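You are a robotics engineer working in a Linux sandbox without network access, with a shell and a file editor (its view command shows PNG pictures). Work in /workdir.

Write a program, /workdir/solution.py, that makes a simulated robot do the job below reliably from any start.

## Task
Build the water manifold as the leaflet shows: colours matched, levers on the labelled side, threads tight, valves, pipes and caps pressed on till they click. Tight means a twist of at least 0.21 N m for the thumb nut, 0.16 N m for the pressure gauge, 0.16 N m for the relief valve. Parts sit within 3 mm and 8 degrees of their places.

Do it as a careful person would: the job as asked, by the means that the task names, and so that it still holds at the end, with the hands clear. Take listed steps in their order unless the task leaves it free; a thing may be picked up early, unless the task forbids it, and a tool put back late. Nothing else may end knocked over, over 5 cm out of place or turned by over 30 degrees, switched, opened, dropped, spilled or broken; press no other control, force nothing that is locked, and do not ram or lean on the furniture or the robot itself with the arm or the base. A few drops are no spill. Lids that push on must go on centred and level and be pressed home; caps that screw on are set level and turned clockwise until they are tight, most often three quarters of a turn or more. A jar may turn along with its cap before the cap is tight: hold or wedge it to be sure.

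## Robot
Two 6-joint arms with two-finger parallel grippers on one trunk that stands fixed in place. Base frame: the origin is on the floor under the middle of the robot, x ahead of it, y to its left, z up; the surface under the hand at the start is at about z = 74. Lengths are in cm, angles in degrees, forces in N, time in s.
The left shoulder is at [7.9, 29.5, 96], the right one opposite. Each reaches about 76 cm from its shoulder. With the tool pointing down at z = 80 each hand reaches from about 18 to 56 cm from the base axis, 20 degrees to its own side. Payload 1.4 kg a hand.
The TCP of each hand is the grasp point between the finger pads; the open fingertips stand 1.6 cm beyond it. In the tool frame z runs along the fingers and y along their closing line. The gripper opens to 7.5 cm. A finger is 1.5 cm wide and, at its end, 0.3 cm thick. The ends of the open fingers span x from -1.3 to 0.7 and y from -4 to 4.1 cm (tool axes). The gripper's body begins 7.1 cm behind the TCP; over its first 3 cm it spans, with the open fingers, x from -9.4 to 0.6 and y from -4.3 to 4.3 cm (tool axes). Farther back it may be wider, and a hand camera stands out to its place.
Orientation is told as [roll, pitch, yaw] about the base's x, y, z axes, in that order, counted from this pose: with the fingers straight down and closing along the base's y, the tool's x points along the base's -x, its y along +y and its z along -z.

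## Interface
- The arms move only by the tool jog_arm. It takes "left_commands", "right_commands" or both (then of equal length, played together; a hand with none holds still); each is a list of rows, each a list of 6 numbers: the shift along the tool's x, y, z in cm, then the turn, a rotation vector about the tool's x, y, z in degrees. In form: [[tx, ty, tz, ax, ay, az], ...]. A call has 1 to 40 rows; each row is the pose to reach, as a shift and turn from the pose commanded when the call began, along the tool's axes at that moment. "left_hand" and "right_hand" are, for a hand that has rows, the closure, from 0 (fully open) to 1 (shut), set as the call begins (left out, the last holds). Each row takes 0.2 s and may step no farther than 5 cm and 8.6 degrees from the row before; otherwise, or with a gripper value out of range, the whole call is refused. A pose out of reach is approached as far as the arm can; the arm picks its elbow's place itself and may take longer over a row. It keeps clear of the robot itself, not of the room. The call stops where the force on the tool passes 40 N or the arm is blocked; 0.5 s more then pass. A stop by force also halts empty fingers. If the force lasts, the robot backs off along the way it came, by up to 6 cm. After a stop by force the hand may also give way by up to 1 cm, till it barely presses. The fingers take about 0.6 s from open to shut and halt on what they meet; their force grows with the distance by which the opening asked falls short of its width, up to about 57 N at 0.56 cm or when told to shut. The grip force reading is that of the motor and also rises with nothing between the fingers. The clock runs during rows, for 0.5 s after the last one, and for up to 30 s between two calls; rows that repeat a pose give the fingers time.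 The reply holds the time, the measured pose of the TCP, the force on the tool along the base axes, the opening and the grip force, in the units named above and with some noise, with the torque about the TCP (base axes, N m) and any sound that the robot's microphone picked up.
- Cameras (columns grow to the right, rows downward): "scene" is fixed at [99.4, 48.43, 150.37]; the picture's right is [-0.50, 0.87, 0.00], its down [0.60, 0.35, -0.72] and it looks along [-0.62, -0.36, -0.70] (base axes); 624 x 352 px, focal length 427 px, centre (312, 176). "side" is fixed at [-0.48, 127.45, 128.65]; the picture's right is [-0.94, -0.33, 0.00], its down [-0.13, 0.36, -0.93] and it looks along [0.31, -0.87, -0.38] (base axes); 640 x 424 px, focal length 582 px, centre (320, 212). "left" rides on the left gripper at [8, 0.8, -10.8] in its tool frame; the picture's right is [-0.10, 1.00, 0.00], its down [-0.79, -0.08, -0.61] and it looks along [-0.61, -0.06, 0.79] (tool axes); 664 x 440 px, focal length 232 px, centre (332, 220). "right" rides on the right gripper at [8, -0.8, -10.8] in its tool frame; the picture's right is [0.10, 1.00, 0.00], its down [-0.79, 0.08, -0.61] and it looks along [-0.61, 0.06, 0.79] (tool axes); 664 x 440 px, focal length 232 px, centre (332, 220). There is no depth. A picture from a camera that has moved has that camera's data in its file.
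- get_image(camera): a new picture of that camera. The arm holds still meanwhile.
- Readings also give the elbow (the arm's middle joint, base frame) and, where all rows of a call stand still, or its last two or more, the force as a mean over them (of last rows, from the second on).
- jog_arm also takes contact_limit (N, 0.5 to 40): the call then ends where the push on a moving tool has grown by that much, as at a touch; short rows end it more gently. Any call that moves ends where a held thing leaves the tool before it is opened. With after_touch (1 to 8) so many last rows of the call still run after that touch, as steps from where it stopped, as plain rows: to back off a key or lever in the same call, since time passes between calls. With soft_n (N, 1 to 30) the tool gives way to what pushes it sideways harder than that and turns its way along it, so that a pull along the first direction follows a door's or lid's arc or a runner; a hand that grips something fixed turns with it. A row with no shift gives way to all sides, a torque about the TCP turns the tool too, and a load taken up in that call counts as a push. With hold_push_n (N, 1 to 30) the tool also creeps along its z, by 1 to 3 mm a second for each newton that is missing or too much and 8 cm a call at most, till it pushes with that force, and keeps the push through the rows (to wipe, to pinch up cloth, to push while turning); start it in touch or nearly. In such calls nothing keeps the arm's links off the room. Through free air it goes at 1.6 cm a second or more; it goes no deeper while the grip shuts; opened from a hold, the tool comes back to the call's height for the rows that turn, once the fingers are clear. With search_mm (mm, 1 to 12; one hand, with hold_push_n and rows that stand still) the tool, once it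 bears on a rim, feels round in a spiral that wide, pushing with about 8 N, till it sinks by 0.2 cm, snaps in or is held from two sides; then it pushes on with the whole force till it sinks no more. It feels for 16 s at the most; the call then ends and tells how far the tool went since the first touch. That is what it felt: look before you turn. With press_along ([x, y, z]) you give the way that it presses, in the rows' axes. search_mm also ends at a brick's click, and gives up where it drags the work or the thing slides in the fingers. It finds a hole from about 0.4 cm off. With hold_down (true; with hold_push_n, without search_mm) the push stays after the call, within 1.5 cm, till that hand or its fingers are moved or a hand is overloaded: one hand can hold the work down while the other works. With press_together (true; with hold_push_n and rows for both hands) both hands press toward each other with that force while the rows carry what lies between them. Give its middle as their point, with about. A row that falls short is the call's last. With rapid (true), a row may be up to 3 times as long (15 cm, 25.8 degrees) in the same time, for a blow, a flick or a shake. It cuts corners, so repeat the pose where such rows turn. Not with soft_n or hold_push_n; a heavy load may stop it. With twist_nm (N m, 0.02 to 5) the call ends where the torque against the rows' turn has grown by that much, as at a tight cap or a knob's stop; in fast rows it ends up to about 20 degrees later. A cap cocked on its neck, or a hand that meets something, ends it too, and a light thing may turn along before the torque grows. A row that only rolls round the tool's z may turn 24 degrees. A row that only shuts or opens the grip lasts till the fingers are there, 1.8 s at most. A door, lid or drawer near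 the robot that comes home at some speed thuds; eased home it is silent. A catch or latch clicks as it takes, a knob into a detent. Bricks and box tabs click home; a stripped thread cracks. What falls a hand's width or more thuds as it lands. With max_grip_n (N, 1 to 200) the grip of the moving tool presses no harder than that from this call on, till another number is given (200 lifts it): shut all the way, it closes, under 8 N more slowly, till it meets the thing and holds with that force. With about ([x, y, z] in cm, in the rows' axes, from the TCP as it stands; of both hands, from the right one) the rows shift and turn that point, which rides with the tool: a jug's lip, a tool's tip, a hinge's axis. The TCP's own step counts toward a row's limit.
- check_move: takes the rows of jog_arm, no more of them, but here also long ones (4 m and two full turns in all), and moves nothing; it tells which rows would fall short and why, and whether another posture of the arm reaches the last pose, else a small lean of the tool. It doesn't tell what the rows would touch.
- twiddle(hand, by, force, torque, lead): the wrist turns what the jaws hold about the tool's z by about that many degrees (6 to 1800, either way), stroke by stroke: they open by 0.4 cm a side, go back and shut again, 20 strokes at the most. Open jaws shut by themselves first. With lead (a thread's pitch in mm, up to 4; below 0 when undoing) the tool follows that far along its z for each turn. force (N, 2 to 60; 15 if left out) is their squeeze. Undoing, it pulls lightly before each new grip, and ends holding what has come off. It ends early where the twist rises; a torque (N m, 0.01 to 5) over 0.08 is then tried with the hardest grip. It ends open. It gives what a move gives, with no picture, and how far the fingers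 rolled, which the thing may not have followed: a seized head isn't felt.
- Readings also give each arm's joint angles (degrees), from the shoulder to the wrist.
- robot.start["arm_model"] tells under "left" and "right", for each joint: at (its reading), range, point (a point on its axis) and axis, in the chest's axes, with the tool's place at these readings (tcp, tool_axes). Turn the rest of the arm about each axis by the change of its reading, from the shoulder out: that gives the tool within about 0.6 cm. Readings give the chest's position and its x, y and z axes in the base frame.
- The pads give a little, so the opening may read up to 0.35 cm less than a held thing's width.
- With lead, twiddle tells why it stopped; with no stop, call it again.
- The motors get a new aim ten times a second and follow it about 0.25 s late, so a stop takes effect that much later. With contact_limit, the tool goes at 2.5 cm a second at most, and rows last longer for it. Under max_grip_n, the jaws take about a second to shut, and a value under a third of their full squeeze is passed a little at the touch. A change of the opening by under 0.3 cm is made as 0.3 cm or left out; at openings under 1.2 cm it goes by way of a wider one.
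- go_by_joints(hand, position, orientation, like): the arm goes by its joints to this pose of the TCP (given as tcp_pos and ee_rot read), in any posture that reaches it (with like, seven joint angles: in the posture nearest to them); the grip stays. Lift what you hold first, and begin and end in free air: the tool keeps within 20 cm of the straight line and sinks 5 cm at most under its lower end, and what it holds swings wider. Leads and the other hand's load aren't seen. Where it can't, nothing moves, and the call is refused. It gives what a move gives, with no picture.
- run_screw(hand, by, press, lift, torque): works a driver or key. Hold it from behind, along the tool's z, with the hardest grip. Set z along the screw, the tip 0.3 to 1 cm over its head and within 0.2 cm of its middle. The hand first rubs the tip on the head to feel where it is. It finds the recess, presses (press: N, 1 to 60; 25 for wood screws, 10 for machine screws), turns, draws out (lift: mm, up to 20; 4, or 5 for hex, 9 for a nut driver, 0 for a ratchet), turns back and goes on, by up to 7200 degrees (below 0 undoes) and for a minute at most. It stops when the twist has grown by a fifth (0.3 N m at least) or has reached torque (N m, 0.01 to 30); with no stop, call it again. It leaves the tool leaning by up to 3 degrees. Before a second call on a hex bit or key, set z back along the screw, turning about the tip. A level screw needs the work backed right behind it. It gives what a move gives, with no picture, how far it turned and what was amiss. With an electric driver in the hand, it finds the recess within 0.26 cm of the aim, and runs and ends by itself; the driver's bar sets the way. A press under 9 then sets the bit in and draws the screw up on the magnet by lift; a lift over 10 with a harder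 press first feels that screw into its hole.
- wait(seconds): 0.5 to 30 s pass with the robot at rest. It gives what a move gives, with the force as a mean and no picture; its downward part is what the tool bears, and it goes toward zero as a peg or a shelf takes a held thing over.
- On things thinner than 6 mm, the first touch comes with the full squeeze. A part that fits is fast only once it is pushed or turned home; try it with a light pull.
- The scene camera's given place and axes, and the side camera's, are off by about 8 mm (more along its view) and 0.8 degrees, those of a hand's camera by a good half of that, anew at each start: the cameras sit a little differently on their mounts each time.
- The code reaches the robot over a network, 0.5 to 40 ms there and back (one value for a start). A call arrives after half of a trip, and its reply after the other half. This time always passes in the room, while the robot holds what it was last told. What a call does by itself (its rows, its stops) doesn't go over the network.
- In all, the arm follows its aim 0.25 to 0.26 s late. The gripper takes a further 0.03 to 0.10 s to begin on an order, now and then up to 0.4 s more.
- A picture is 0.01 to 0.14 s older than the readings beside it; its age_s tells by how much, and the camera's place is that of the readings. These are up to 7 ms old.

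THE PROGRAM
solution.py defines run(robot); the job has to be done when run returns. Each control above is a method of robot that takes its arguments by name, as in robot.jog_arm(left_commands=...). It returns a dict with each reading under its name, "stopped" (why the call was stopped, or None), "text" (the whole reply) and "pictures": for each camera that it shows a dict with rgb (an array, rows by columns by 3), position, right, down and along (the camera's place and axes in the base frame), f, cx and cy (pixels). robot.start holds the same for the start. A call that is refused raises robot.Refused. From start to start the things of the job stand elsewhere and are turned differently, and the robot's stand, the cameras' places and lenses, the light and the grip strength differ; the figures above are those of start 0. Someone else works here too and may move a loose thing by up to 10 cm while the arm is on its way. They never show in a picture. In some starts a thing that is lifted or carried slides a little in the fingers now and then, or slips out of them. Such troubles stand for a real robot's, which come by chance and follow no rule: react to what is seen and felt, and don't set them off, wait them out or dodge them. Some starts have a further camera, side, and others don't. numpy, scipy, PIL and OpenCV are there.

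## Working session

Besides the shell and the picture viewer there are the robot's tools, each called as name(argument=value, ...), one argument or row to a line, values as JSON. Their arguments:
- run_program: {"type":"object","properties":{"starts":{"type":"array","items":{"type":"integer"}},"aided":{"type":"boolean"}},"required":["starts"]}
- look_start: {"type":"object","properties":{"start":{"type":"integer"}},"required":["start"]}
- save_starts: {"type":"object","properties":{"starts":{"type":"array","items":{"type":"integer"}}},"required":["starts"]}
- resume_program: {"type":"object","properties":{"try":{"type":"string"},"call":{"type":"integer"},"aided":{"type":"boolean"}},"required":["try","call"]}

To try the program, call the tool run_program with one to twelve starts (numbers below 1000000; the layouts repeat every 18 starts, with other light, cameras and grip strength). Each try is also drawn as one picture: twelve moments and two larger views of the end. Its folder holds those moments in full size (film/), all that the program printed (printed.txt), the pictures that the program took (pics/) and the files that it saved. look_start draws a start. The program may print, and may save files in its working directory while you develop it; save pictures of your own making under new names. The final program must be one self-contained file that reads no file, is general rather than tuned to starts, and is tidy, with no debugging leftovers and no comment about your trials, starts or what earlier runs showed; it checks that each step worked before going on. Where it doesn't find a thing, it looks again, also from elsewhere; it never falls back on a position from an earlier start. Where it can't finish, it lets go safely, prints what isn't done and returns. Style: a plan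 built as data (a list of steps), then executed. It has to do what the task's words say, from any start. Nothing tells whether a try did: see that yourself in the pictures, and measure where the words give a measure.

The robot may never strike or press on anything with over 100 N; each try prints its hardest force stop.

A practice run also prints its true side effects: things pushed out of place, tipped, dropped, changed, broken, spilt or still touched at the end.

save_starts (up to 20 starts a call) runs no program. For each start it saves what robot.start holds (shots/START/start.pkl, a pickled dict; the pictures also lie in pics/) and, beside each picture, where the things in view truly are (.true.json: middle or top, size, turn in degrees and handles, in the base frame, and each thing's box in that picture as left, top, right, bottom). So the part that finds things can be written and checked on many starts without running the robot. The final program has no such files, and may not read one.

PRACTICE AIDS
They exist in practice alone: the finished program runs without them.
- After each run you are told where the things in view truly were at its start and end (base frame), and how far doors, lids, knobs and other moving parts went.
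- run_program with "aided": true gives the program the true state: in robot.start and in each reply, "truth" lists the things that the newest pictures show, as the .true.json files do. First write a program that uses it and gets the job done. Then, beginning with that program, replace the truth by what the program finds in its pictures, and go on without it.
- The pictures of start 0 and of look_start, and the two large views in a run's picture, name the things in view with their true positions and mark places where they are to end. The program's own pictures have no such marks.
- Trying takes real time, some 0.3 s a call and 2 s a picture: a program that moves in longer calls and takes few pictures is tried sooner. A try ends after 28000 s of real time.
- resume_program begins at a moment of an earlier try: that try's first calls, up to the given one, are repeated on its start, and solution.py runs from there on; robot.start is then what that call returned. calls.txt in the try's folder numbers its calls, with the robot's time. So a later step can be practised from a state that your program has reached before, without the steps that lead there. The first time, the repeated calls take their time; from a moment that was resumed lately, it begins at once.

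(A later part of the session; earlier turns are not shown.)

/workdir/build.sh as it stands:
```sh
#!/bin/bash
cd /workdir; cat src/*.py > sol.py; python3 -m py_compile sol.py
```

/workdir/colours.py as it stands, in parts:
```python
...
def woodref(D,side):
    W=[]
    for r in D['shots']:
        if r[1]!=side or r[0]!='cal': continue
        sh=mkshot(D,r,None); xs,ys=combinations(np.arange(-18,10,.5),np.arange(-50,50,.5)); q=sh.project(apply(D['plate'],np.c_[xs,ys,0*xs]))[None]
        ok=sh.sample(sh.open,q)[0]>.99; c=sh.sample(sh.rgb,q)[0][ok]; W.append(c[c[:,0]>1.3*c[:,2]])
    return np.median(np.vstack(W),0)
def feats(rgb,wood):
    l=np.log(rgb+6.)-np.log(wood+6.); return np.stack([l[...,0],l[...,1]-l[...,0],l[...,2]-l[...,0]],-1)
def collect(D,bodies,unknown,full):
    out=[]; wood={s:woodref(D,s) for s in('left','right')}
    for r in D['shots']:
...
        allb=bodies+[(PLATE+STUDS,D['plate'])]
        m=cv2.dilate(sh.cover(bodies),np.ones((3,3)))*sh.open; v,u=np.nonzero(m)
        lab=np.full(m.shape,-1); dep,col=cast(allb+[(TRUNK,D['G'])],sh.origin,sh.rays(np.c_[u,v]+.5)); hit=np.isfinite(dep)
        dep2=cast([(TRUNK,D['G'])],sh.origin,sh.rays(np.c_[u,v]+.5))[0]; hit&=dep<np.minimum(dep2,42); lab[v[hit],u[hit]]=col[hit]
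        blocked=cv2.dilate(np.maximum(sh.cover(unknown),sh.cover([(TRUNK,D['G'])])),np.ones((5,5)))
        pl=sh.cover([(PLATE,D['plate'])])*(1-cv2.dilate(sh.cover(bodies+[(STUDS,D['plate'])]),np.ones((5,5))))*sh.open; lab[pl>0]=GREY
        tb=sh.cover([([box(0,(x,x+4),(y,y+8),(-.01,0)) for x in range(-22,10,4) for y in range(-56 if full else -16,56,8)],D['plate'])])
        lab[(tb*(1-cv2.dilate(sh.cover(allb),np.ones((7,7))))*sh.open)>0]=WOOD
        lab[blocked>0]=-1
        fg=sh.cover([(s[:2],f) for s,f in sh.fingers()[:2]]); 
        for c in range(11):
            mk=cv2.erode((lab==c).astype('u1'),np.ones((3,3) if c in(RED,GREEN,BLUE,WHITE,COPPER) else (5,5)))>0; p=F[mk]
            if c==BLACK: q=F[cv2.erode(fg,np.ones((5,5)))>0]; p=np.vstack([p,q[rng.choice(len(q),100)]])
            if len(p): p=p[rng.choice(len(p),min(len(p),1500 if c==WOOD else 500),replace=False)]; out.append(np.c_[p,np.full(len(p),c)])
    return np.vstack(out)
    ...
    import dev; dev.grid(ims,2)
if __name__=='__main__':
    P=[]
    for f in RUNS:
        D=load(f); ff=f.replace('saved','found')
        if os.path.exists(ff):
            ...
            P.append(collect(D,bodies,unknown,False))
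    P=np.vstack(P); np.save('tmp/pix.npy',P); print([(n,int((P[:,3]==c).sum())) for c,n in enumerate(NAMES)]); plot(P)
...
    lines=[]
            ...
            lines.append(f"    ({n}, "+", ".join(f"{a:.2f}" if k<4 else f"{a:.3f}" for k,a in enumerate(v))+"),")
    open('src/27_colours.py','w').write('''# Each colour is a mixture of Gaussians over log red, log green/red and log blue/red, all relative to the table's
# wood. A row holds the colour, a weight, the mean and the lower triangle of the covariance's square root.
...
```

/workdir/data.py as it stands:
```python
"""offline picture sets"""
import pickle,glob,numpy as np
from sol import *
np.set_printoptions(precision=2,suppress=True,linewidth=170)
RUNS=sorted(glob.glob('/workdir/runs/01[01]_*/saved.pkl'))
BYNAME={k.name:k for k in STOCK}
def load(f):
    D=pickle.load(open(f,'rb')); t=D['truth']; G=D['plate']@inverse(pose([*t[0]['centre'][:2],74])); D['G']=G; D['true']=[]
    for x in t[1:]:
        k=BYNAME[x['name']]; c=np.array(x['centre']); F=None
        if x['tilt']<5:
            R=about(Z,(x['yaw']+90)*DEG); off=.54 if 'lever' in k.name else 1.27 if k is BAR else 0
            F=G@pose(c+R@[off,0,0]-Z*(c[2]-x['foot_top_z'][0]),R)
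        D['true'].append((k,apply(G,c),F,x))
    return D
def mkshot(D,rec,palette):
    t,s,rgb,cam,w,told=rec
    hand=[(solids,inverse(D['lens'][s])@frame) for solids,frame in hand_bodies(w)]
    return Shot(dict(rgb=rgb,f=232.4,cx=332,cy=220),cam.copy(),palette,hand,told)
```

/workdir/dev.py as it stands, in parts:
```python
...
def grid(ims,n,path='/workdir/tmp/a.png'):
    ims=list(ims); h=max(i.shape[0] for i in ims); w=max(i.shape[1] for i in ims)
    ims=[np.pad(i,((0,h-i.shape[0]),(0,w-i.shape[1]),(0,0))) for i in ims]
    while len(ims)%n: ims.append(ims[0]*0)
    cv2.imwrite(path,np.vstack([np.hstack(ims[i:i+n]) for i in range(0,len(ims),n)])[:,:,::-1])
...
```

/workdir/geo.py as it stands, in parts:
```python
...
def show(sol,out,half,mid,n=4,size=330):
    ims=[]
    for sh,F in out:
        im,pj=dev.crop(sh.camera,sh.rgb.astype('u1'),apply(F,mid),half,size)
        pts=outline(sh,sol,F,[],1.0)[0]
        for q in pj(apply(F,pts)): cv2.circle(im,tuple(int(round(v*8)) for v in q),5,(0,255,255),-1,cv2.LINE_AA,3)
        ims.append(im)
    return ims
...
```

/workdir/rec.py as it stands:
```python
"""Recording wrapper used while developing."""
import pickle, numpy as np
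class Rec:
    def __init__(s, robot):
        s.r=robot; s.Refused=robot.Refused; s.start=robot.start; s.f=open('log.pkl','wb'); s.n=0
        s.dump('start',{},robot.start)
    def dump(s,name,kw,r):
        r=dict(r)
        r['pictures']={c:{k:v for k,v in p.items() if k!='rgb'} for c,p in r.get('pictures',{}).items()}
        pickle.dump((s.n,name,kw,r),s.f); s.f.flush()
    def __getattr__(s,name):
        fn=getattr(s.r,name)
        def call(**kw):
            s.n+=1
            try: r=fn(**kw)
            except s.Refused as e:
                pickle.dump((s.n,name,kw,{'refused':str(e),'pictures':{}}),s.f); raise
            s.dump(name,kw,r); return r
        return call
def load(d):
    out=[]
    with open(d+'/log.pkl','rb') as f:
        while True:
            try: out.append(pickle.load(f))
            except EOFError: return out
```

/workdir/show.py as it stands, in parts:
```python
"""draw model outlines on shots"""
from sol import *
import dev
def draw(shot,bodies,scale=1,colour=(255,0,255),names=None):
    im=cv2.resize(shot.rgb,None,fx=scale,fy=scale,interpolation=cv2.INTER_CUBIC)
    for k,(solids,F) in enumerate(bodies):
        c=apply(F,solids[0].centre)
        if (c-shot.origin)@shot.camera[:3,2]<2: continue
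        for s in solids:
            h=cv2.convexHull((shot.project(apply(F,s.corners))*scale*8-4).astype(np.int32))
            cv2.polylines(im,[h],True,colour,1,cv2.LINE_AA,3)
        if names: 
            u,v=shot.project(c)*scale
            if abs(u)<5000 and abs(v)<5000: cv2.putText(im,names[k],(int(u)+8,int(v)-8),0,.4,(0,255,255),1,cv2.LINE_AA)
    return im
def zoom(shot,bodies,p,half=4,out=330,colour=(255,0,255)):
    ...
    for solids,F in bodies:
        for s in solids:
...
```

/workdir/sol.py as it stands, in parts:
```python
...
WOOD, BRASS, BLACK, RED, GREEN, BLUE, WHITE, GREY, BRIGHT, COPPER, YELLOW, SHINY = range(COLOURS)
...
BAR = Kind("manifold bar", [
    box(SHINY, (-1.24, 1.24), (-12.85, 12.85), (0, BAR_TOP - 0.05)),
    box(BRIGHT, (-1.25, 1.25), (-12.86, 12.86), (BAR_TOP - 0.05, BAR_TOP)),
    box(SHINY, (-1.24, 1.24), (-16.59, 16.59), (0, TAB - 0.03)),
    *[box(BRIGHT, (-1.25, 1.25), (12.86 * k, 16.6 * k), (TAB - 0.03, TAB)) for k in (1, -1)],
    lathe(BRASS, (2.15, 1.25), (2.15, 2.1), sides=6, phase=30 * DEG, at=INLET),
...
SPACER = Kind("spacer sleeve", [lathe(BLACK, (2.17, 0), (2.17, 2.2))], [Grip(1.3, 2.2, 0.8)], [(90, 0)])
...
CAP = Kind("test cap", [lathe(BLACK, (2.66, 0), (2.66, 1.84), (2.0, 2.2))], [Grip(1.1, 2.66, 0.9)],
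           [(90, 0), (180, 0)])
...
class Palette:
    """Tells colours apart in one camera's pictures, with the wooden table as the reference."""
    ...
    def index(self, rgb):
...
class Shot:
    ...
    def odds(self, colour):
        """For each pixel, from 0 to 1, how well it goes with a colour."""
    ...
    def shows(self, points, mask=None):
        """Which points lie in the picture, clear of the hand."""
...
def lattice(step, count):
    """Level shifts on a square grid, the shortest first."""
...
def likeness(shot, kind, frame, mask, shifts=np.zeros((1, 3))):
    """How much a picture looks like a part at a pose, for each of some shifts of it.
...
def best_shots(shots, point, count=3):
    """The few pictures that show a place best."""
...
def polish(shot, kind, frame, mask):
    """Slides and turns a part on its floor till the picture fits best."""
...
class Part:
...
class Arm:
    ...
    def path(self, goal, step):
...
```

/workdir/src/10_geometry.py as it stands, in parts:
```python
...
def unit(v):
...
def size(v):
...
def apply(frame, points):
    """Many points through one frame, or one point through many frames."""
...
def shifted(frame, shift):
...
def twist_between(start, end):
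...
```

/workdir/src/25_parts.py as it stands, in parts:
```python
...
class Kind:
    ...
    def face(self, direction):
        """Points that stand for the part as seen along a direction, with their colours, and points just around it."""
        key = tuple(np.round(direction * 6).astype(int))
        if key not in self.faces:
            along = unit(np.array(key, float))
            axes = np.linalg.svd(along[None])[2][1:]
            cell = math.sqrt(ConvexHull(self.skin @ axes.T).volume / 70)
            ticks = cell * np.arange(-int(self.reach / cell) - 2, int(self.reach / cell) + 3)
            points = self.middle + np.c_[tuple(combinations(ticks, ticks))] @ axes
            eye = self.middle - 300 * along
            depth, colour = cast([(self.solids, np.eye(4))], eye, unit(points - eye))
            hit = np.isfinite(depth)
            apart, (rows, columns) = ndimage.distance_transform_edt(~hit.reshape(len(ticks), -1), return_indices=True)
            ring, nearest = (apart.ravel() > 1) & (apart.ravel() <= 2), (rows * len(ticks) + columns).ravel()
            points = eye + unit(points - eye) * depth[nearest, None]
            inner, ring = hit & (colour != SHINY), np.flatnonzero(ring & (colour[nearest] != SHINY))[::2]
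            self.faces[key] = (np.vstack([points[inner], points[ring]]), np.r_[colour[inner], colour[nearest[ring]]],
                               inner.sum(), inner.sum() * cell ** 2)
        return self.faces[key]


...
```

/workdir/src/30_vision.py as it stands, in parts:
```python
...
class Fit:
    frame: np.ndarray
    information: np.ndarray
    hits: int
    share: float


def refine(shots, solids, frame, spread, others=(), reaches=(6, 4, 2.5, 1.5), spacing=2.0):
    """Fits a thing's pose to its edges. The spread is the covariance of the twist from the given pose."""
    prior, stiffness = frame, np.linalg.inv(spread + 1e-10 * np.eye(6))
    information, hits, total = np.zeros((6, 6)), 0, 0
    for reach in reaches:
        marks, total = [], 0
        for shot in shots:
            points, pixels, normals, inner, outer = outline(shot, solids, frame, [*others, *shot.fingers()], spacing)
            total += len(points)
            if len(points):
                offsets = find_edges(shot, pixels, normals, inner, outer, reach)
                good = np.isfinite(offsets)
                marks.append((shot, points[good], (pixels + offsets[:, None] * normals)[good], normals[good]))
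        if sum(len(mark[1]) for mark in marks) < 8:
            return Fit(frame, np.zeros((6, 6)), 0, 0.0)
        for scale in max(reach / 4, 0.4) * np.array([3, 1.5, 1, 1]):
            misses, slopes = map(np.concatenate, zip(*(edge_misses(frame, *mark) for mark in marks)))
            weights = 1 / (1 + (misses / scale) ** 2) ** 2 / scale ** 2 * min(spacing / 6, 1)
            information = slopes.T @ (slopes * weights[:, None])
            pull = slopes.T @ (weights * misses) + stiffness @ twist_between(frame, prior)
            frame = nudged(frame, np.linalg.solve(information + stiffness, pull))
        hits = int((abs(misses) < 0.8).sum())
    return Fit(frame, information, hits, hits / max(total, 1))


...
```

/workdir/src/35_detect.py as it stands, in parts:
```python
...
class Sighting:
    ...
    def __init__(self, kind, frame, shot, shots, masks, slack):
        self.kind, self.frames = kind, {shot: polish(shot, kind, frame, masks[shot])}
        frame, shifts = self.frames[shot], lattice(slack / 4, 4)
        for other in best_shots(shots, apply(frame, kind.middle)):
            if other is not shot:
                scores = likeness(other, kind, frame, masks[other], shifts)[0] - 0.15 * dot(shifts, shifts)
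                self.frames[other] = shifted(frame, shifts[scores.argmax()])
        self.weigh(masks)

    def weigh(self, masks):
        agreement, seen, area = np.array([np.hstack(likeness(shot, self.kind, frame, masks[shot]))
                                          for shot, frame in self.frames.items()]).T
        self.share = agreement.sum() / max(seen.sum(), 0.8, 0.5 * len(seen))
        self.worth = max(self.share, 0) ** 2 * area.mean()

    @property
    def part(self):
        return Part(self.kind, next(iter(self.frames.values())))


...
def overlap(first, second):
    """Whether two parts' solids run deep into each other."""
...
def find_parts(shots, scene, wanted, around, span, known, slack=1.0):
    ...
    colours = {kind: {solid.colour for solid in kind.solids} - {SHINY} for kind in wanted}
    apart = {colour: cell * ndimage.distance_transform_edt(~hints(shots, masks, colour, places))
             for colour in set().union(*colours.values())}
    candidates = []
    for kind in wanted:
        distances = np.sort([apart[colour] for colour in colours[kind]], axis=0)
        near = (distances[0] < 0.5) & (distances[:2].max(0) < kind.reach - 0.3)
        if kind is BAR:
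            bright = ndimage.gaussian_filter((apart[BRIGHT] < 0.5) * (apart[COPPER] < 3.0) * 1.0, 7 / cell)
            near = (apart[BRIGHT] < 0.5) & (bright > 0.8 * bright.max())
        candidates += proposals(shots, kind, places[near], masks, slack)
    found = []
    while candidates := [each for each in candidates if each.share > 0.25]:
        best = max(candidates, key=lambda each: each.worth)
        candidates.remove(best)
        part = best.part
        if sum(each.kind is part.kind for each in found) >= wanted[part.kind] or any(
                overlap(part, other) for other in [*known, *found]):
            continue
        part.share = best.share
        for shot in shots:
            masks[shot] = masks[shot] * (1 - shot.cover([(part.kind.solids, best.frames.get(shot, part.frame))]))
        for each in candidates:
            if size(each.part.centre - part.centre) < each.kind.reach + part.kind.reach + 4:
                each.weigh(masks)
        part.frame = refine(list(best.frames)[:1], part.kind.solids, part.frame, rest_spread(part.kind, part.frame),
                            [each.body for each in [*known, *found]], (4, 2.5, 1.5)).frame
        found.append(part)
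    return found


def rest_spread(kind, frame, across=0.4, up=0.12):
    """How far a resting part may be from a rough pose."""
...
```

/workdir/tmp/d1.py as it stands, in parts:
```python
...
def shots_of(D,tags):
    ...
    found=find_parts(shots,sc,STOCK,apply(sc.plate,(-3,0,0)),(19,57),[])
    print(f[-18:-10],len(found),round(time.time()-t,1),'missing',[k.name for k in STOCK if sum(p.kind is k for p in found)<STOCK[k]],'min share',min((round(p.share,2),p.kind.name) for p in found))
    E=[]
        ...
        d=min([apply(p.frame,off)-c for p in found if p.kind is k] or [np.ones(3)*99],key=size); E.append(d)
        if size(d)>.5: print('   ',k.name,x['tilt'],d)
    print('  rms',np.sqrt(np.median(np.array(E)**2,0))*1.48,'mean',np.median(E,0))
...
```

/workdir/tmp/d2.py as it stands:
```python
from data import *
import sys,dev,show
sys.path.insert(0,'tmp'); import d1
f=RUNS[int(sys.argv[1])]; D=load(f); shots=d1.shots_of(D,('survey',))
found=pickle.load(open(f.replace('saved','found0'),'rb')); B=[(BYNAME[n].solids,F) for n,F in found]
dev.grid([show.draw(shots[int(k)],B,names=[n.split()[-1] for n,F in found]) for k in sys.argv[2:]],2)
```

```bash
cd /workdir && cat > tmp/d4.py <<'EOF'
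from data import *
import sys,dev,show
sys.path.insert(0,'tmp'); import d1
ims=[]
for i in (1,2,3):
    D=load(RUNS[i]); shots=d1.shots_of(D,('survey',))
    T=[t for t in D['true'] if t[0] is CAP][:2]+[t for t in D['true'] if t[0] is SPACER][:1]
    for k,c,F,x in T:
        sh=best_shots(shots,c)[0]; out=[]
        for kind in (CAP,SPACER):
            G=polish(sh,kind,F,sh.open); out.append((kind.name,np.hstack(likeness(sh,kind,G,sh.open))))
            if kind is k: H=G
        print(k.name,x['size'] if 'size' in x else '',out)
        ims.append(show.zoom(sh,[(k.solids,H)],c,3,220))
        s2=copy.copy(sh); s2.rgb=np.dstack([sh.odds(BLACK)*255]*3).astype('u1'); ims.append(show.zoom(s2,[(k.solids,H)],c,3,220))
dev.grid(ims,6)
EOF
./py tmp/d4.py
```

```text
test cap [2.7, 2.7, 2.2] [('test cap', array([0.73, 1.  , 6.85])), ('spacer sleeve', array([0.76, 1.  , 5.42]))]
test cap [2.7, 2.7, 2.2] [('test cap', array([0.74, 1.  , 6.89])), ('spacer sleeve', array([0.85, 1.  , 5.29]))]
spacer sleeve [2.2, 2.2, 2.2] [('test cap', array([0.26, 1.  , 6.14])), ('spacer sleeve', array([0.5 , 1.  , 4.37]))]
test cap [2.7, 2.7, 2.2] [('test cap', array([0.74, 1.  , 6.85])), ('spacer sleeve', array([0.89, 1.  , 5.33]))]
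test cap [2.7, 2.7, 2.2] [('test cap', array([0.75, 1.  , 6.9 ])), ('spacer sleeve', array([0.83, 1.  , 5.41]))]
spacer sleeve [2.2, 2.2, 2.2] [('test cap', array([0.47, 1.  , 6.53])), ('spacer sleeve', array([0.87, 1.  , 4.68]))]
test cap [2.7, 2.7, 2.2] [('test cap', array([0.76, 1.  , 6.84])), ('spacer sleeve', array([0.9 , 1.  , 4.68]))]
test cap [2.7, 2.7, 2.2] [('test cap', array([0.68, 1.  , 6.9 ])), ('spacer sleeve', array([0.92, 1.  , 5.41]))]
spacer sleeve [2.2, 2.2, 2.2] [('test cap', array([-0.18,  1.  ,  5.36])), ('spacer sleeve', array([-0.02,  1.  ,  4.28]))]
```

View /workdir/tmp/a.png

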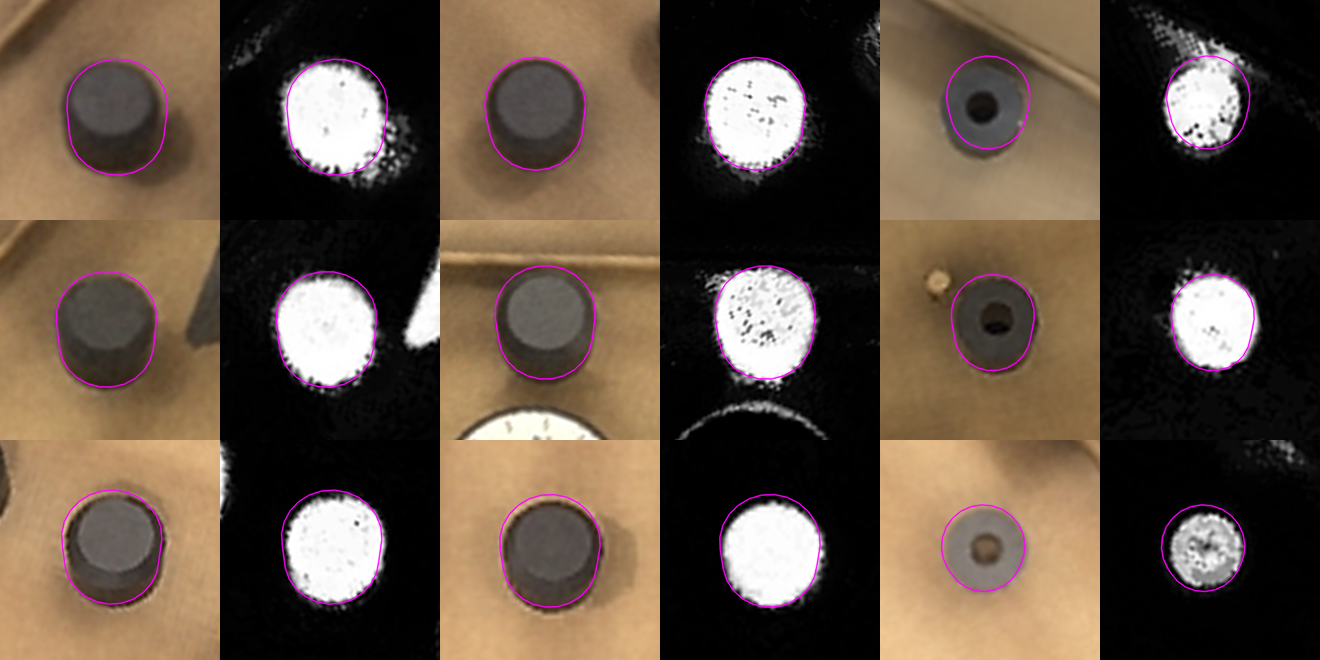

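```bash
cd /workdir && python3 - <<'EOF'
import re
p='src/25_parts.py'; s=open(p).read()
s=s.replace("key = tuple(np.round(direction * 6).astype(int))","key = tuple(np.round(direction * 8).astype(int))")
s=s.replace("cell = math.sqrt(ConvexHull(self.skin @ axes.T).volume / 70)","cell = min(math.sqrt(ConvexHull(self.skin @ axes.T).volume / 90), 0.6)")
s=s.replace("""            inner, ring = hit & (colour != SHINY), np.flatnonzero(ring & (colour[nearest] != SHINY))[::2]
""","""            inner, ring = hit & (colour != SHINY), np.flatnonzero(ring & (colour[nearest] != SHINY))[::2]
            points[inner] -= 0.08 * unit((points[inner] - self.middle) @ axes.T @ axes)
""")
open(p,'w').write(s)
p='src/35_detect.py'; s=open(p).read()
s=s.replace("""        self.weigh(masks)

    def weigh""","""        self.part, self.edges = Part(kind, frame), None
        self.weigh(masks)

    def weigh""")
s=s.replace("""        self.worth = max(self.share, 0) ** 2 * area.mean()

    @property
    def part(self):
        return Part(self.kind, next(iter(self.frames.values())))
""","""        self.worth = max(self.share, 0) * area.mean() * (1 if self.edges is None else 0.2 + 0.8 * self.edges)

    def trace(self, masks, others):
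        \"\"\"Fits the part to its edges in each picture and notes how many of them are where they should be.\"\"\"
        fits = {shot: refine([shot], self.kind.solids, frame, rest_spread(self.kind, frame, up=0.2), others, (3, 1.5))
                for shot, frame in self.frames.items()}
        self.edges = sum(fit.hits for fit in fits.values()) / (1 + sum(fit.total for fit in fits.values()))
        self.frames = {shot: fit.frame for shot, fit in fits.items()}
        self.part.frame = self.frames[best_shots(self.frames, self.part.centre)[0] if len(fits) > 1 else next(iter(fits))]
        self.weigh(masks)
""")
s=s.replace("""        candidates.remove(best)
        part = best.part
        if sum(each.kind is part.kind for each in found) >= wanted[part.kind] or any(
                overlap(part, other) for other in [*known, *found]):
            continue
        part.share = best.share
""","""        part = best.part
        if sum(each.kind is part.kind for each in found) >= wanted[part.kind] or any(
                overlap(part, other) for other in [*known, *found]):
            candidates.remove(best)
            continue
        if best.edges is None:
            best.trace(masks, [each.body for each in [*known, *found]])
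            continue
        candidates.remove(best)
        part.share, part.edges = best.share, best.edges
""")
s=s.replace("""        part.frame = refine(list(best.frames)[:1], part.kind.solids, part.frame, rest_spread(part.kind, part.frame),
                            [each.body for each in [*known, *found]], (4, 2.5, 1.5)).frame
""","")
s=s.replace("""            bright = ndimage.gaussian_filter((apart[BRIGHT] < 0.5) * (apart[COPPER] < 3.0) * 1.0, 7 / cell)
            near = (apart[BRIGHT] < 0.5) & (bright > 0.8 * bright.max())
""","""            bright = ndimage.gaussian_filter((apart[BRIGHT] < 0.5) * (apart[COPPER] < 6) * 1.0, 10 / cell, mode="constant")
            near = (apart[BRIGHT] < 0.5) & (bright > 0.85 * bright[apart[BRIGHT] < 0.5].max(initial=0))
""")
open(p,'w').write(s)
p='src/30_vision.py'; s=open(p).read()
s=s.replace("""    hits: int
    share: float
""","""    hits: int
    total: int

    @property
    def share(self):
        return self.hits / max(self.total, 1)
""")
s=s.replace("return Fit(frame, np.zeros((6, 6)), 0, 0.0)","return Fit(frame, np.zeros((6, 6)), 0, total)")
s=s.replace("return Fit(frame, information, hits, hits / max(total, 1))","return Fit(frame, information, hits, total)")
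open(p,'w').write(s)
EOF
./build.sh; sed -i "s/'min share',min((round(p.share,2),p.kind.name) for p in found))/'min share',min((round(float(p.share),2),p.kind.name) for p in found),min((round(float(p.edges),2),p.kind.name) for p in found))/; s/size(d)>.5/size(d)>.9/" tmp/d1.py; time ./py tmp/d1.py
```

```text
0_start1 19 14.6 missing [] min share (0.53, 'spacer sleeve') (0.38, 'spacer sleeve')
    spacer sleeve 0 [-1.29  0.16  0.  ]
    spacer sleeve 0 [-1.12  0.34  0.07]
    thumb nut 0 [-1.07  0.54  0.01]
    green lever valve 90 [-0.59  0.68  0.5 ]
  rms [0.67 0.3  0.1 ] mean [-0.45  0.2   0.07]
_start26 19 13.3 missing [] min share (0.39, 'thumb nut') (0.62, 'green lever valve')
  rms [0.18 0.29 0.15] mean [-0.02  0.05  0.02]
0_start7 18 15.1 missing ['manifold bar'] min share (0.48, 'white pipe') (0.46, 'white pipe')
    manifold bar 0 [99. 99. 99.]
    white pipe 0 [ 9.74  0.02 -2.9 ]
  rms [0.25 0.13 0.13] mean [0.17 0.09 0.09]
_start21 18 13.7 missing ['relief valve'] min share (0.52, 'spacer sleeve') (0.63, 'test cap')
  rms [0.1  0.08 0.12] mean [-0.05 -0.02  0.08]
_start22 19 15.6 missing [] min share (0.44, 'thumb nut') (0.61, 'white pipe')
    white lever valve 90 [0.79 0.48 0.35]
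  rms [0.2  0.13 0.15] mean [-0.12  0.03  0.06]
_start23 19 14.6 missing [] min share (0.6, 'test cap') (0.59, 'test cap')
  rms [0.1  0.08 0.14] mean [ 0.06 -0.04  0.09]
_start24 18 11.7 missing ['manifold bar'] min share (0.59, 'white pipe') (0.58, 'green pipe')
    manifold bar 0 [99. 99. 99.]
  rms [0.19 0.08 0.16] mean [-0.03 -0.05  0.07]
_start29 18 12.8 missing ['manifold bar'] min share (0.65, 'thumb nut') (0.61, 'blue lever valve')
    manifold bar 0 [99. 99. 99.]
  rms [0.15 0.1  0.08] mean [-0.07  0.01  0.05]
real	1m57.778s
user	1m54.376s
sys	0m0.989s
```

```bash
cd /workdir && cat > tmp/d5.py <<'EOF'
from data import *
import sys,dev,show
sys.path.insert(0,'tmp'); import d1
ims=[]
for i in (2,6,7):
    D=load(RUNS[i]); shots=d1.shots_of(D,('survey',))
    k,c,F,x=[t for t in D['true'] if t[0] is BAR][0]
    for sh in best_shots(shots,apply(F,BAR.middle),2):
        G=polish(sh,BAR,F,sh.open); print(np.hstack(likeness(sh,BAR,G,sh.open)),twist_between(F,G))
        ims.append(show.draw(sh,[(BAR.solids,G)])[:260])
dev.grid(ims,2)
EOF
./py tmp/d5.py
```

```text
[ 0.56  0.71 79.2 ] [ 0.    0.    0.01 -0.13  0.    0.  ]
[ 0.39  0.54 78.84] [0. 0. 0. 0. 0. 0.]
[ 0.52  0.69 78.12] [ 0.    0.    0.01 -0.12  0.25  0.  ]
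[ 0.71  1.   78.84] [ 0.    0.    0.   -0.25  0.    0.  ]
[ 0.64  0.9  78.84] [ 0.    0.   -0.01 -0.13  0.    0.  ]
[ 0.56  0.74 78.84] [ 0.    0.    0.01 -0.13  0.    0.  ]
```

```bash
cd /workdir && python3 - <<'EOF'
p='src/35_detect.py'; s=open(p).read()
a=s.index("            bright = ndimage.gaussian_filter"); b=s.index("        candidates += proposals")
s=s[:a]+"            near = (apart[BRIGHT] < 0.4) & (apart[COPPER] < 5)\n"+s[b:]
open(p,'w').write(s)
EOF
./build.sh; cat > tmp/boot.py <<'EOF'
from data import *
for f in RUNS:
    D=load(f); found=[(BYNAME[n],F) for n,F in pickle.load(open(f.replace('saved','found0'),'rb'))]
    ok=len(found)==19
    for k,c,F,x in D['true']:
        ok&=min([size(apply(G,k.middle)-c) for kk,G in found if kk is k] or [9])<(1.8 if k is BAR or 'lever' in k.name else 1)
    print(f,ok)
    if ok: pickle.dump([(k.name,F) for k,F in found],open(f.replace('saved','found'),'wb'))
EOF
time ./py tmp/d1.py; ./py tmp/boot.py
```

```text
0_start1 19 16.9 missing [] min share (0.53, 'spacer sleeve') (0.38, 'spacer sleeve')
    spacer sleeve 0 [-1.29  0.16  0.  ]
    spacer sleeve 0 [-1.12  0.34  0.07]
    thumb nut 0 [-1.07  0.54  0.01]
    green lever valve 90 [-0.59  0.68  0.5 ]
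  rms [0.67 0.3  0.1 ] mean [-0.45  0.2   0.07]
_start26 19 15.1 missing [] min share (0.39, 'thumb nut') (0.62, 'green lever valve')
  rms [0.18 0.29 0.15] mean [-0.02  0.05  0.02]
0_start7 19 18.7 missing [] min share (0.48, 'white pipe') (0.46, 'white pipe')
    white pipe 0 [ 9.74  0.02 -2.9 ]
  rms [0.22 0.1  0.13] mean [0.15 0.07 0.05]
_start21 18 15.1 missing ['relief valve'] min share (0.52, 'spacer sleeve') (0.63, 'test cap')
  rms [0.1  0.08 0.12] mean [-0.05 -0.02  0.08]
_start22 19 17.6 missing [] min share (0.44, 'thumb nut') (0.61, 'white pipe')
    white lever valve 90 [0.79 0.48 0.35]
  rms [0.2  0.13 0.15] mean [-0.12  0.03  0.06]
_start23 19 16.3 missing [] min share (0.6, 'test cap') (0.59, 'test cap')
  rms [0.1  0.08 0.14] mean [ 0.06 -0.04  0.09]
_start24 19 15.2 missing [] min share (0.59, 'white pipe') (0.58, 'green pipe')
  rms [0.15 0.08 0.16] mean [-0.03 -0.05  0.07]
_start29 19 14.0 missing [] min share (0.65, 'thumb nut') (0.61, 'blue lever valve')
  rms [0.15 0.07 0.08] mean [-0.1  -0.01  0.05]
/workdir/runs/010_start1/saved.pkl False
/workdir/runs/010_start26/saved.pkl True
/workdir/runs/010_start7/saved.pkl False
/workdir/runs/011_start21/saved.pkl False
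/workdir/runs/011_start22/saved.pkl True
/workdir/runs/011_start23/saved.pkl True
/workdir/runs/011_start24/saved.pkl True
/workdir/runs/011_start29/saved.pkl True
real	2m15.153s
user	2m11.272s
sys	0m1.083s
```

```bash
cd /workdir && python3 - <<'EOF'
p='colours.py'; s=open(p).read()
s=s.replace("""def collect(D,bodies,unknown,full):
    out=[]; wood={s:woodref(D,s) for s in('left','right')}
    for r in D['shots']:
        sh=mkshot(D,r,None); F=feats(cv2.GaussianBlur(sh.rgb,(0,0),.6),wood[r[1]])
""","""def collect(D,parts,full=True):
    out=[]; wood={s:woodref(D,s) for s in('left','right')}; pal={s:Palette(wood[s]) for s in wood}
    for r in D['shots']:
        sh=mkshot(D,r,pal[r[1]]); F=feats(cv2.GaussianBlur(sh.rgb,(0,0),.6),wood[r[1]])
        bodies=[];unknown=[]
        for k,G in parts:
            c=apply(G,k.middle); fit=None
            if sh.shows(c[None])[0] and size(c-sh.origin)<42:
                sft=lattice(.25,4); G2=shifted(G,sft[(likeness(sh,k,G,sh.open,sft)[0]-.15*dot(sft,sft)).argmax()])
                fit=refine([sh],k.solids,G2,rest_spread(k,G,up=.2),[(a.solids,b) for a,b in parts if b is not G],(3,1.5))
            if fit and fit.share>.45 and fit.hits>10: bodies.append((k.solids,fit.frame))
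            else: unknown+=[(k.solids,shifted(G,d)) for d in lattice(.5,1)[[0,5,6,7,8]]]
""")
a=s.index("        D=load(f); ff="); b=s.index("    P=np.vstack(P); np.save")
s=s[:a]+"""        D=load(f); parts=[(BYNAME[n],F) for n,F in pickle.load(open(f.replace('saved','found0'),'rb'))]
        if 'start7' in f: parts=[p for p in parts if p[0].name!='white pipe']+[(k,F) for k,c,F,x in D['true'] if k.name=='white pipe']
        P.append(collect(D,parts))
"""+s[b:]
s=s.replace("COUNT=dict(WOOD=3,BRASS=4,BLACK=3,RED=2,GREEN=2,BLUE=2,WHITE=2,GREY=2,BRIGHT=2,COPPER=3,YELLOW=2)","COUNT=dict(WOOD=3,BRASS=5,BLACK=3,RED=2,GREEN=2,BLUE=2,WHITE=2,GREY=1,BRIGHT=2,COPPER=3,YELLOW=2)")
s=s.replace("if __name__=='__main__':\n    P=[]","if __name__=='__main__':\n    P=[]")
open(p,'w').write(s)
EOF
time ./py colours.py && cat src/27_colours.py
```

```text
[('WOOD', 493500), ('BRASS', 141978), ('BLACK', 115080), ('RED', 36391), ('GREEN', 42242), ('BLUE', 53673), ('WHITE', 53471), ('GREY', 135411), ('BRIGHT', 57185), ('COPPER', 40936), ('YELLOW', 23041)]
# Each colour is a mixture of Gaussians over log red, log green/red and log blue/red, all relative to the table's
# wood. A row holds the colour, a weight, the mean and the lower triangle of the covariance's square root.
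SHADES = [
    (WOOD, 0.01, -0.47, -0.04, -0.09, 0.213, 0.005, 0.030, 0.000, 0.037, 0.054),
    (WOOD, 0.06, -0.41, -0.04, -0.09, 0.202, 0.008, 0.029, 0.009, 0.037, 0.054),
    (WOOD, 0.93, 0.07, 0.00, 0.01, 0.163, 0.009, 0.025, 0.021, 0.020, 0.045),
    (BRASS, 0.01, -1.04, -0.27, -0.56, 0.268, 0.005, 0.064, -0.148, 0.072, 0.146),
    (BRASS, 0.34, -0.27, -0.22, -0.84, 0.145, 0.006, 0.041, -0.002, 0.073, 0.094),
    (BRASS, 0.03, -0.52, -0.15, -0.51, 0.266, 0.067, 0.071, 0.157, 0.133, 0.111),
    (BRASS, 0.54, 0.02, -0.06, -0.46, 0.226, 0.033, 0.036, 0.076, 0.062, 0.073),
    (BRASS, 0.09, 0.38, 0.14, 0.12, 0.121, 0.014, 0.064, 0.018, 0.168, 0.120),
    (BLACK, 0.02, -1.75, 0.16, 0.44, 0.217, -0.010, 0.044, -0.027, 0.048, 0.055),
    (BLACK, 0.40, -1.10, 0.06, 0.21, 0.202, 0.002, 0.039, 0.000, 0.054, 0.058),
    (BLACK, 0.59, -0.73, 0.14, 0.40, 0.229, 0.014, 0.029, 0.033, 0.026, 0.046),
    (RED, 0.19, -0.03, -0.31, -0.28, 0.252, 0.192, 0.204, 0.215, 0.209, 0.072),
    (RED, 0.81, 0.17, -0.65, -0.51, 0.161, 0.023, 0.108, 0.043, 0.142, 0.054),
    (GREEN, 0.59, -0.95, 0.53, 0.25, 0.181, -0.020, 0.104, -0.026, 0.097, 0.058),
    (GREEN, 0.41, -0.39, 0.48, 0.39, 0.280, -0.173, 0.152, -0.110, 0.130, 0.062),
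    (BLUE, 0.86, -0.96, 0.39, 1.04, 0.230, 0.008, 0.090, 0.008, 0.137, 0.051),
    (BLUE, 0.14, -0.75, 0.21, 0.72, 0.284, -0.013, 0.072, -0.031, 0.128, 0.061),
    (WHITE, 0.31, -0.16, 0.09, 0.24, 0.202, 0.010, 0.028, 0.024, 0.033, 0.048),
    (WHITE, 0.69, 0.00, 0.11, 0.29, 0.236, 0.027, 0.030, 0.062, 0.038, 0.048),
    (GREY, 1.00, -0.31, 0.22, 0.55, 0.153, 0.000, 0.023, 0.003, 0.011, 0.038),
    (BRIGHT, 0.15, -0.31, 0.13, 0.36, 0.231, -0.009, 0.036, -0.019, 0.043, 0.049),
    (BRIGHT, 0.85, 0.24, 0.17, 0.45, 0.214, 0.020, 0.032, 0.038, 0.035, 0.047),
    (COPPER, 0.13, -0.29, -0.13, -0.08, 0.292, 0.067, 0.074, 0.120, 0.138, 0.063),
    (COPPER, 0.73, -0.07, -0.23, -0.34, 0.282, 0.048, 0.053, 0.082, 0.101, 0.062),
    (COPPER, 0.14, 0.37, 0.12, 0.28, 0.122, 0.020, 0.100, 0.028, 0.187, 0.070),
    (YELLOW, 0.16, 0.02, -0.09, -1.12, 0.185, 0.016, 0.029, -0.071, 0.025, 0.132),
    (YELLOW, 0.84, 0.31, -0.03, -0.78, 0.140, 0.018, 0.033, 0.099, 0.148, 0.199),
]


real	0m39.288s
user	0m37.504s
sys	0m1.026s
```

```bash
cd /workdir && ./build.sh && time ./py tmp/d1.py; ./py tmp/d2.py 2 0 1 4 6 7 10
```

```text
0_start1 19 12.1 missing [] min share (0.46, 'spacer sleeve') (0.39, 'spacer sleeve')
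    spacer sleeve 0 [-1.36  0.11 -0.02]
    spacer sleeve 0 [-1.12  0.34  0.07]
    thumb nut 0 [-1.08  0.53 -0.01]
    green lever valve 90 [-0.59  0.68  0.48]
  rms [0.66 0.3  0.1 ] mean [-0.45  0.2   0.07]
_start26 18 10.1 missing ['thumb nut'] min share (0.46, 'pressure gauge') (0.64, 'green lever valve')
    thumb nut 0 [-0.53 13.23 -0.45]
  rms [0.19 0.32 0.15] mean [-0.07  0.03  0.02]
0_start7 19 12.3 missing [] min share (0.49, 'white pipe') (0.46, 'white pipe')
    white pipe 0 [ 9.74  0.02 -2.9 ]
  rms [0.23 0.13 0.12] mean [0.16 0.09 0.07]
_start21 18 11.1 missing ['relief valve'] min share (0.47, 'spacer sleeve') (0.61, 'test cap')
  rms [0.08 0.07 0.1 ] mean [-0.04 -0.03  0.07]
_start22 19 12.8 missing [] min share (0.38, 'thumb nut') (0.6, 'white pipe')
    white lever valve 90 [0.8  0.47 0.35]
  rms [0.2  0.14 0.16] mean [-0.13  0.03  0.05]
_start23 19 11.3 missing [] min share (0.49, 'thumb nut') (0.55, 'test cap')
  rms [0.1  0.08 0.13] mean [ 0.06 -0.05  0.09]
_start24 19 10.6 missing [] min share (0.54, 'thumb nut') (0.56, 'green pipe')
  rms [0.14 0.12 0.1 ] mean [-0.03 -0.06  0.07]
_start29 19 11.3 missing [] min share (0.6, 'thumb nut') (0.62, 'blue lever valve')
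  rms [0.16 0.07 0.08] mean [-0.1  -0.01  0.05]
real	1m36.454s
user	1m34.511s
sys	0m0.740s
```

View /workdir/tmp/a.png

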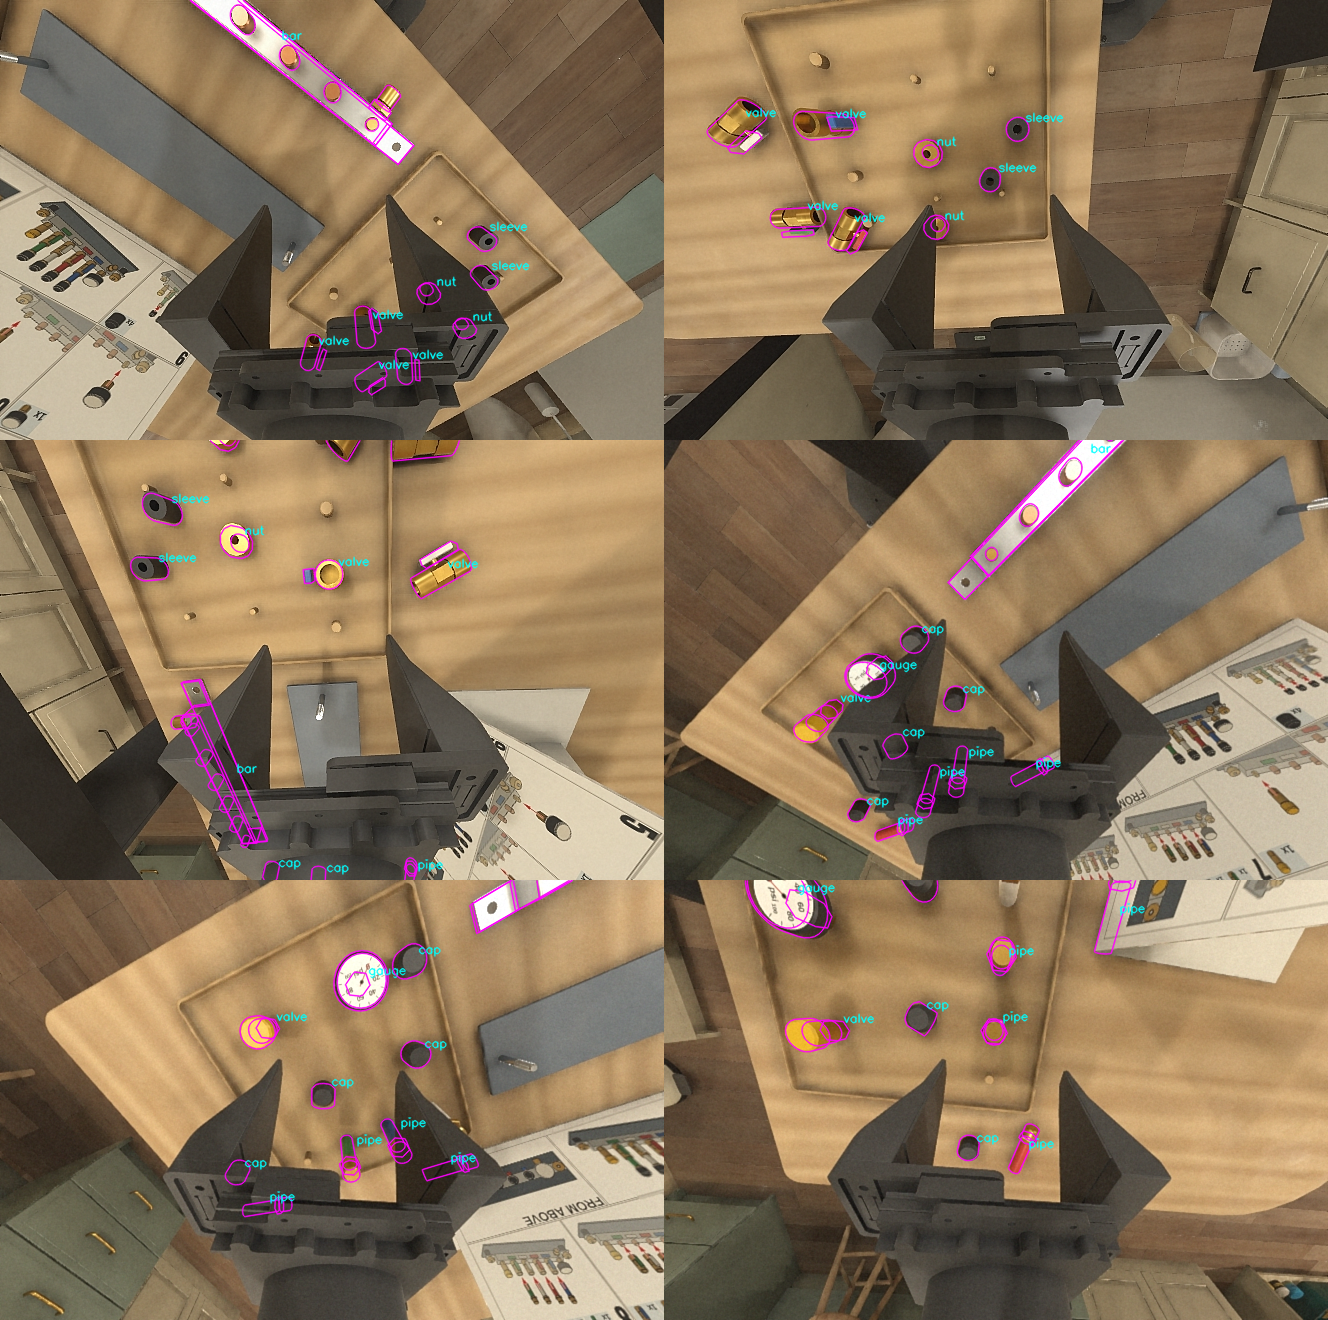

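```bash
cd /workdir
head -12 runs/011_start29/calls.txt | cut -c1-200; tail -3 runs/011_start29/calls.txt | cut -c1-200; ./py -c "
import rec
L=rec.load('runs/011_start29'); print(len(L),[(n,k) for n,k,_,_ in L[:8]],L[-1][:2]); print(L[-1][3]['text'][:1500])"; ls runs/011_start29; du -sh runs; df -h . | tail -1
```

```text
1 1.6 s wait
2 1.6 s get_image
3 3.1 s wait
4 3.1 s get_image
5 5.7 s jog_arm
6 7.0 s jog_arm
7 10.2 s jog_arm
8 11.2 s wait
9 11.2 s get_image
10 14.3 s jog_arm
11 15.3 s wait
12 15.4 s get_image
136 207.1 s wait
137 207.1 s get_image
138 211.5 s jog_arm
139 [(0, 'start'), (1, 'wait'), (2, 'get_image'), (3, 'wait'), (4, 'get_image'), (5, 'jog_arm'), (6, 'jog_arm'), (7, 'jog_arm')] (138, 'jog_arm')
time: 211.5
left_tcp_pos: [26.7, 41.92, 97.75]
left_ee_rot: [0.3, 0.5, 21.8]
left_ft_force: [-0.1, 0.1, -0.6]
left_moment: [0.04, -0.04, 0.02]
left_width: 7.49
left_gripper_force: 0.0
left_joint angles: [-28.5, 2.7, 0.0, 102.5, 75.3, 90.4, -6.7]
left_elbow: [8.78, 31.5, 122.41]
right_tcp_pos: [27.83, -42.16, 97.28]
right_ee_rot: [0.4, -2.1, -21.0]
right_ft_force: [1.4, -1.4, 0.4]
right_moment: [-0.04, 0.03, -0.05]
right_width: 7.49
right_gripper_force: 0.0
right_joint angles: [-28.2, 2.8, 0.0, 103.1, 72.1, 89.3, -7.2]
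right_elbow: [8.89, -31.48, 122.41]
right joints allow a turn about the tool's z of: [130.0, -110.0]
chest position: [0.0, -0.01, 96.0]
chest axes: [[1.0, 0.0, 0.0], [0.0, 1.0, 0.0], [0.0, 0.0, 1.0]]
calls.txt
dbg.txt
film
film.png
found.pkl
found0.pkl
log.pkl
pics
printed.txt
saved.pkl
solution.py
1007M	runs
/dev/vda        252G  2.5G   79G   4% /
```

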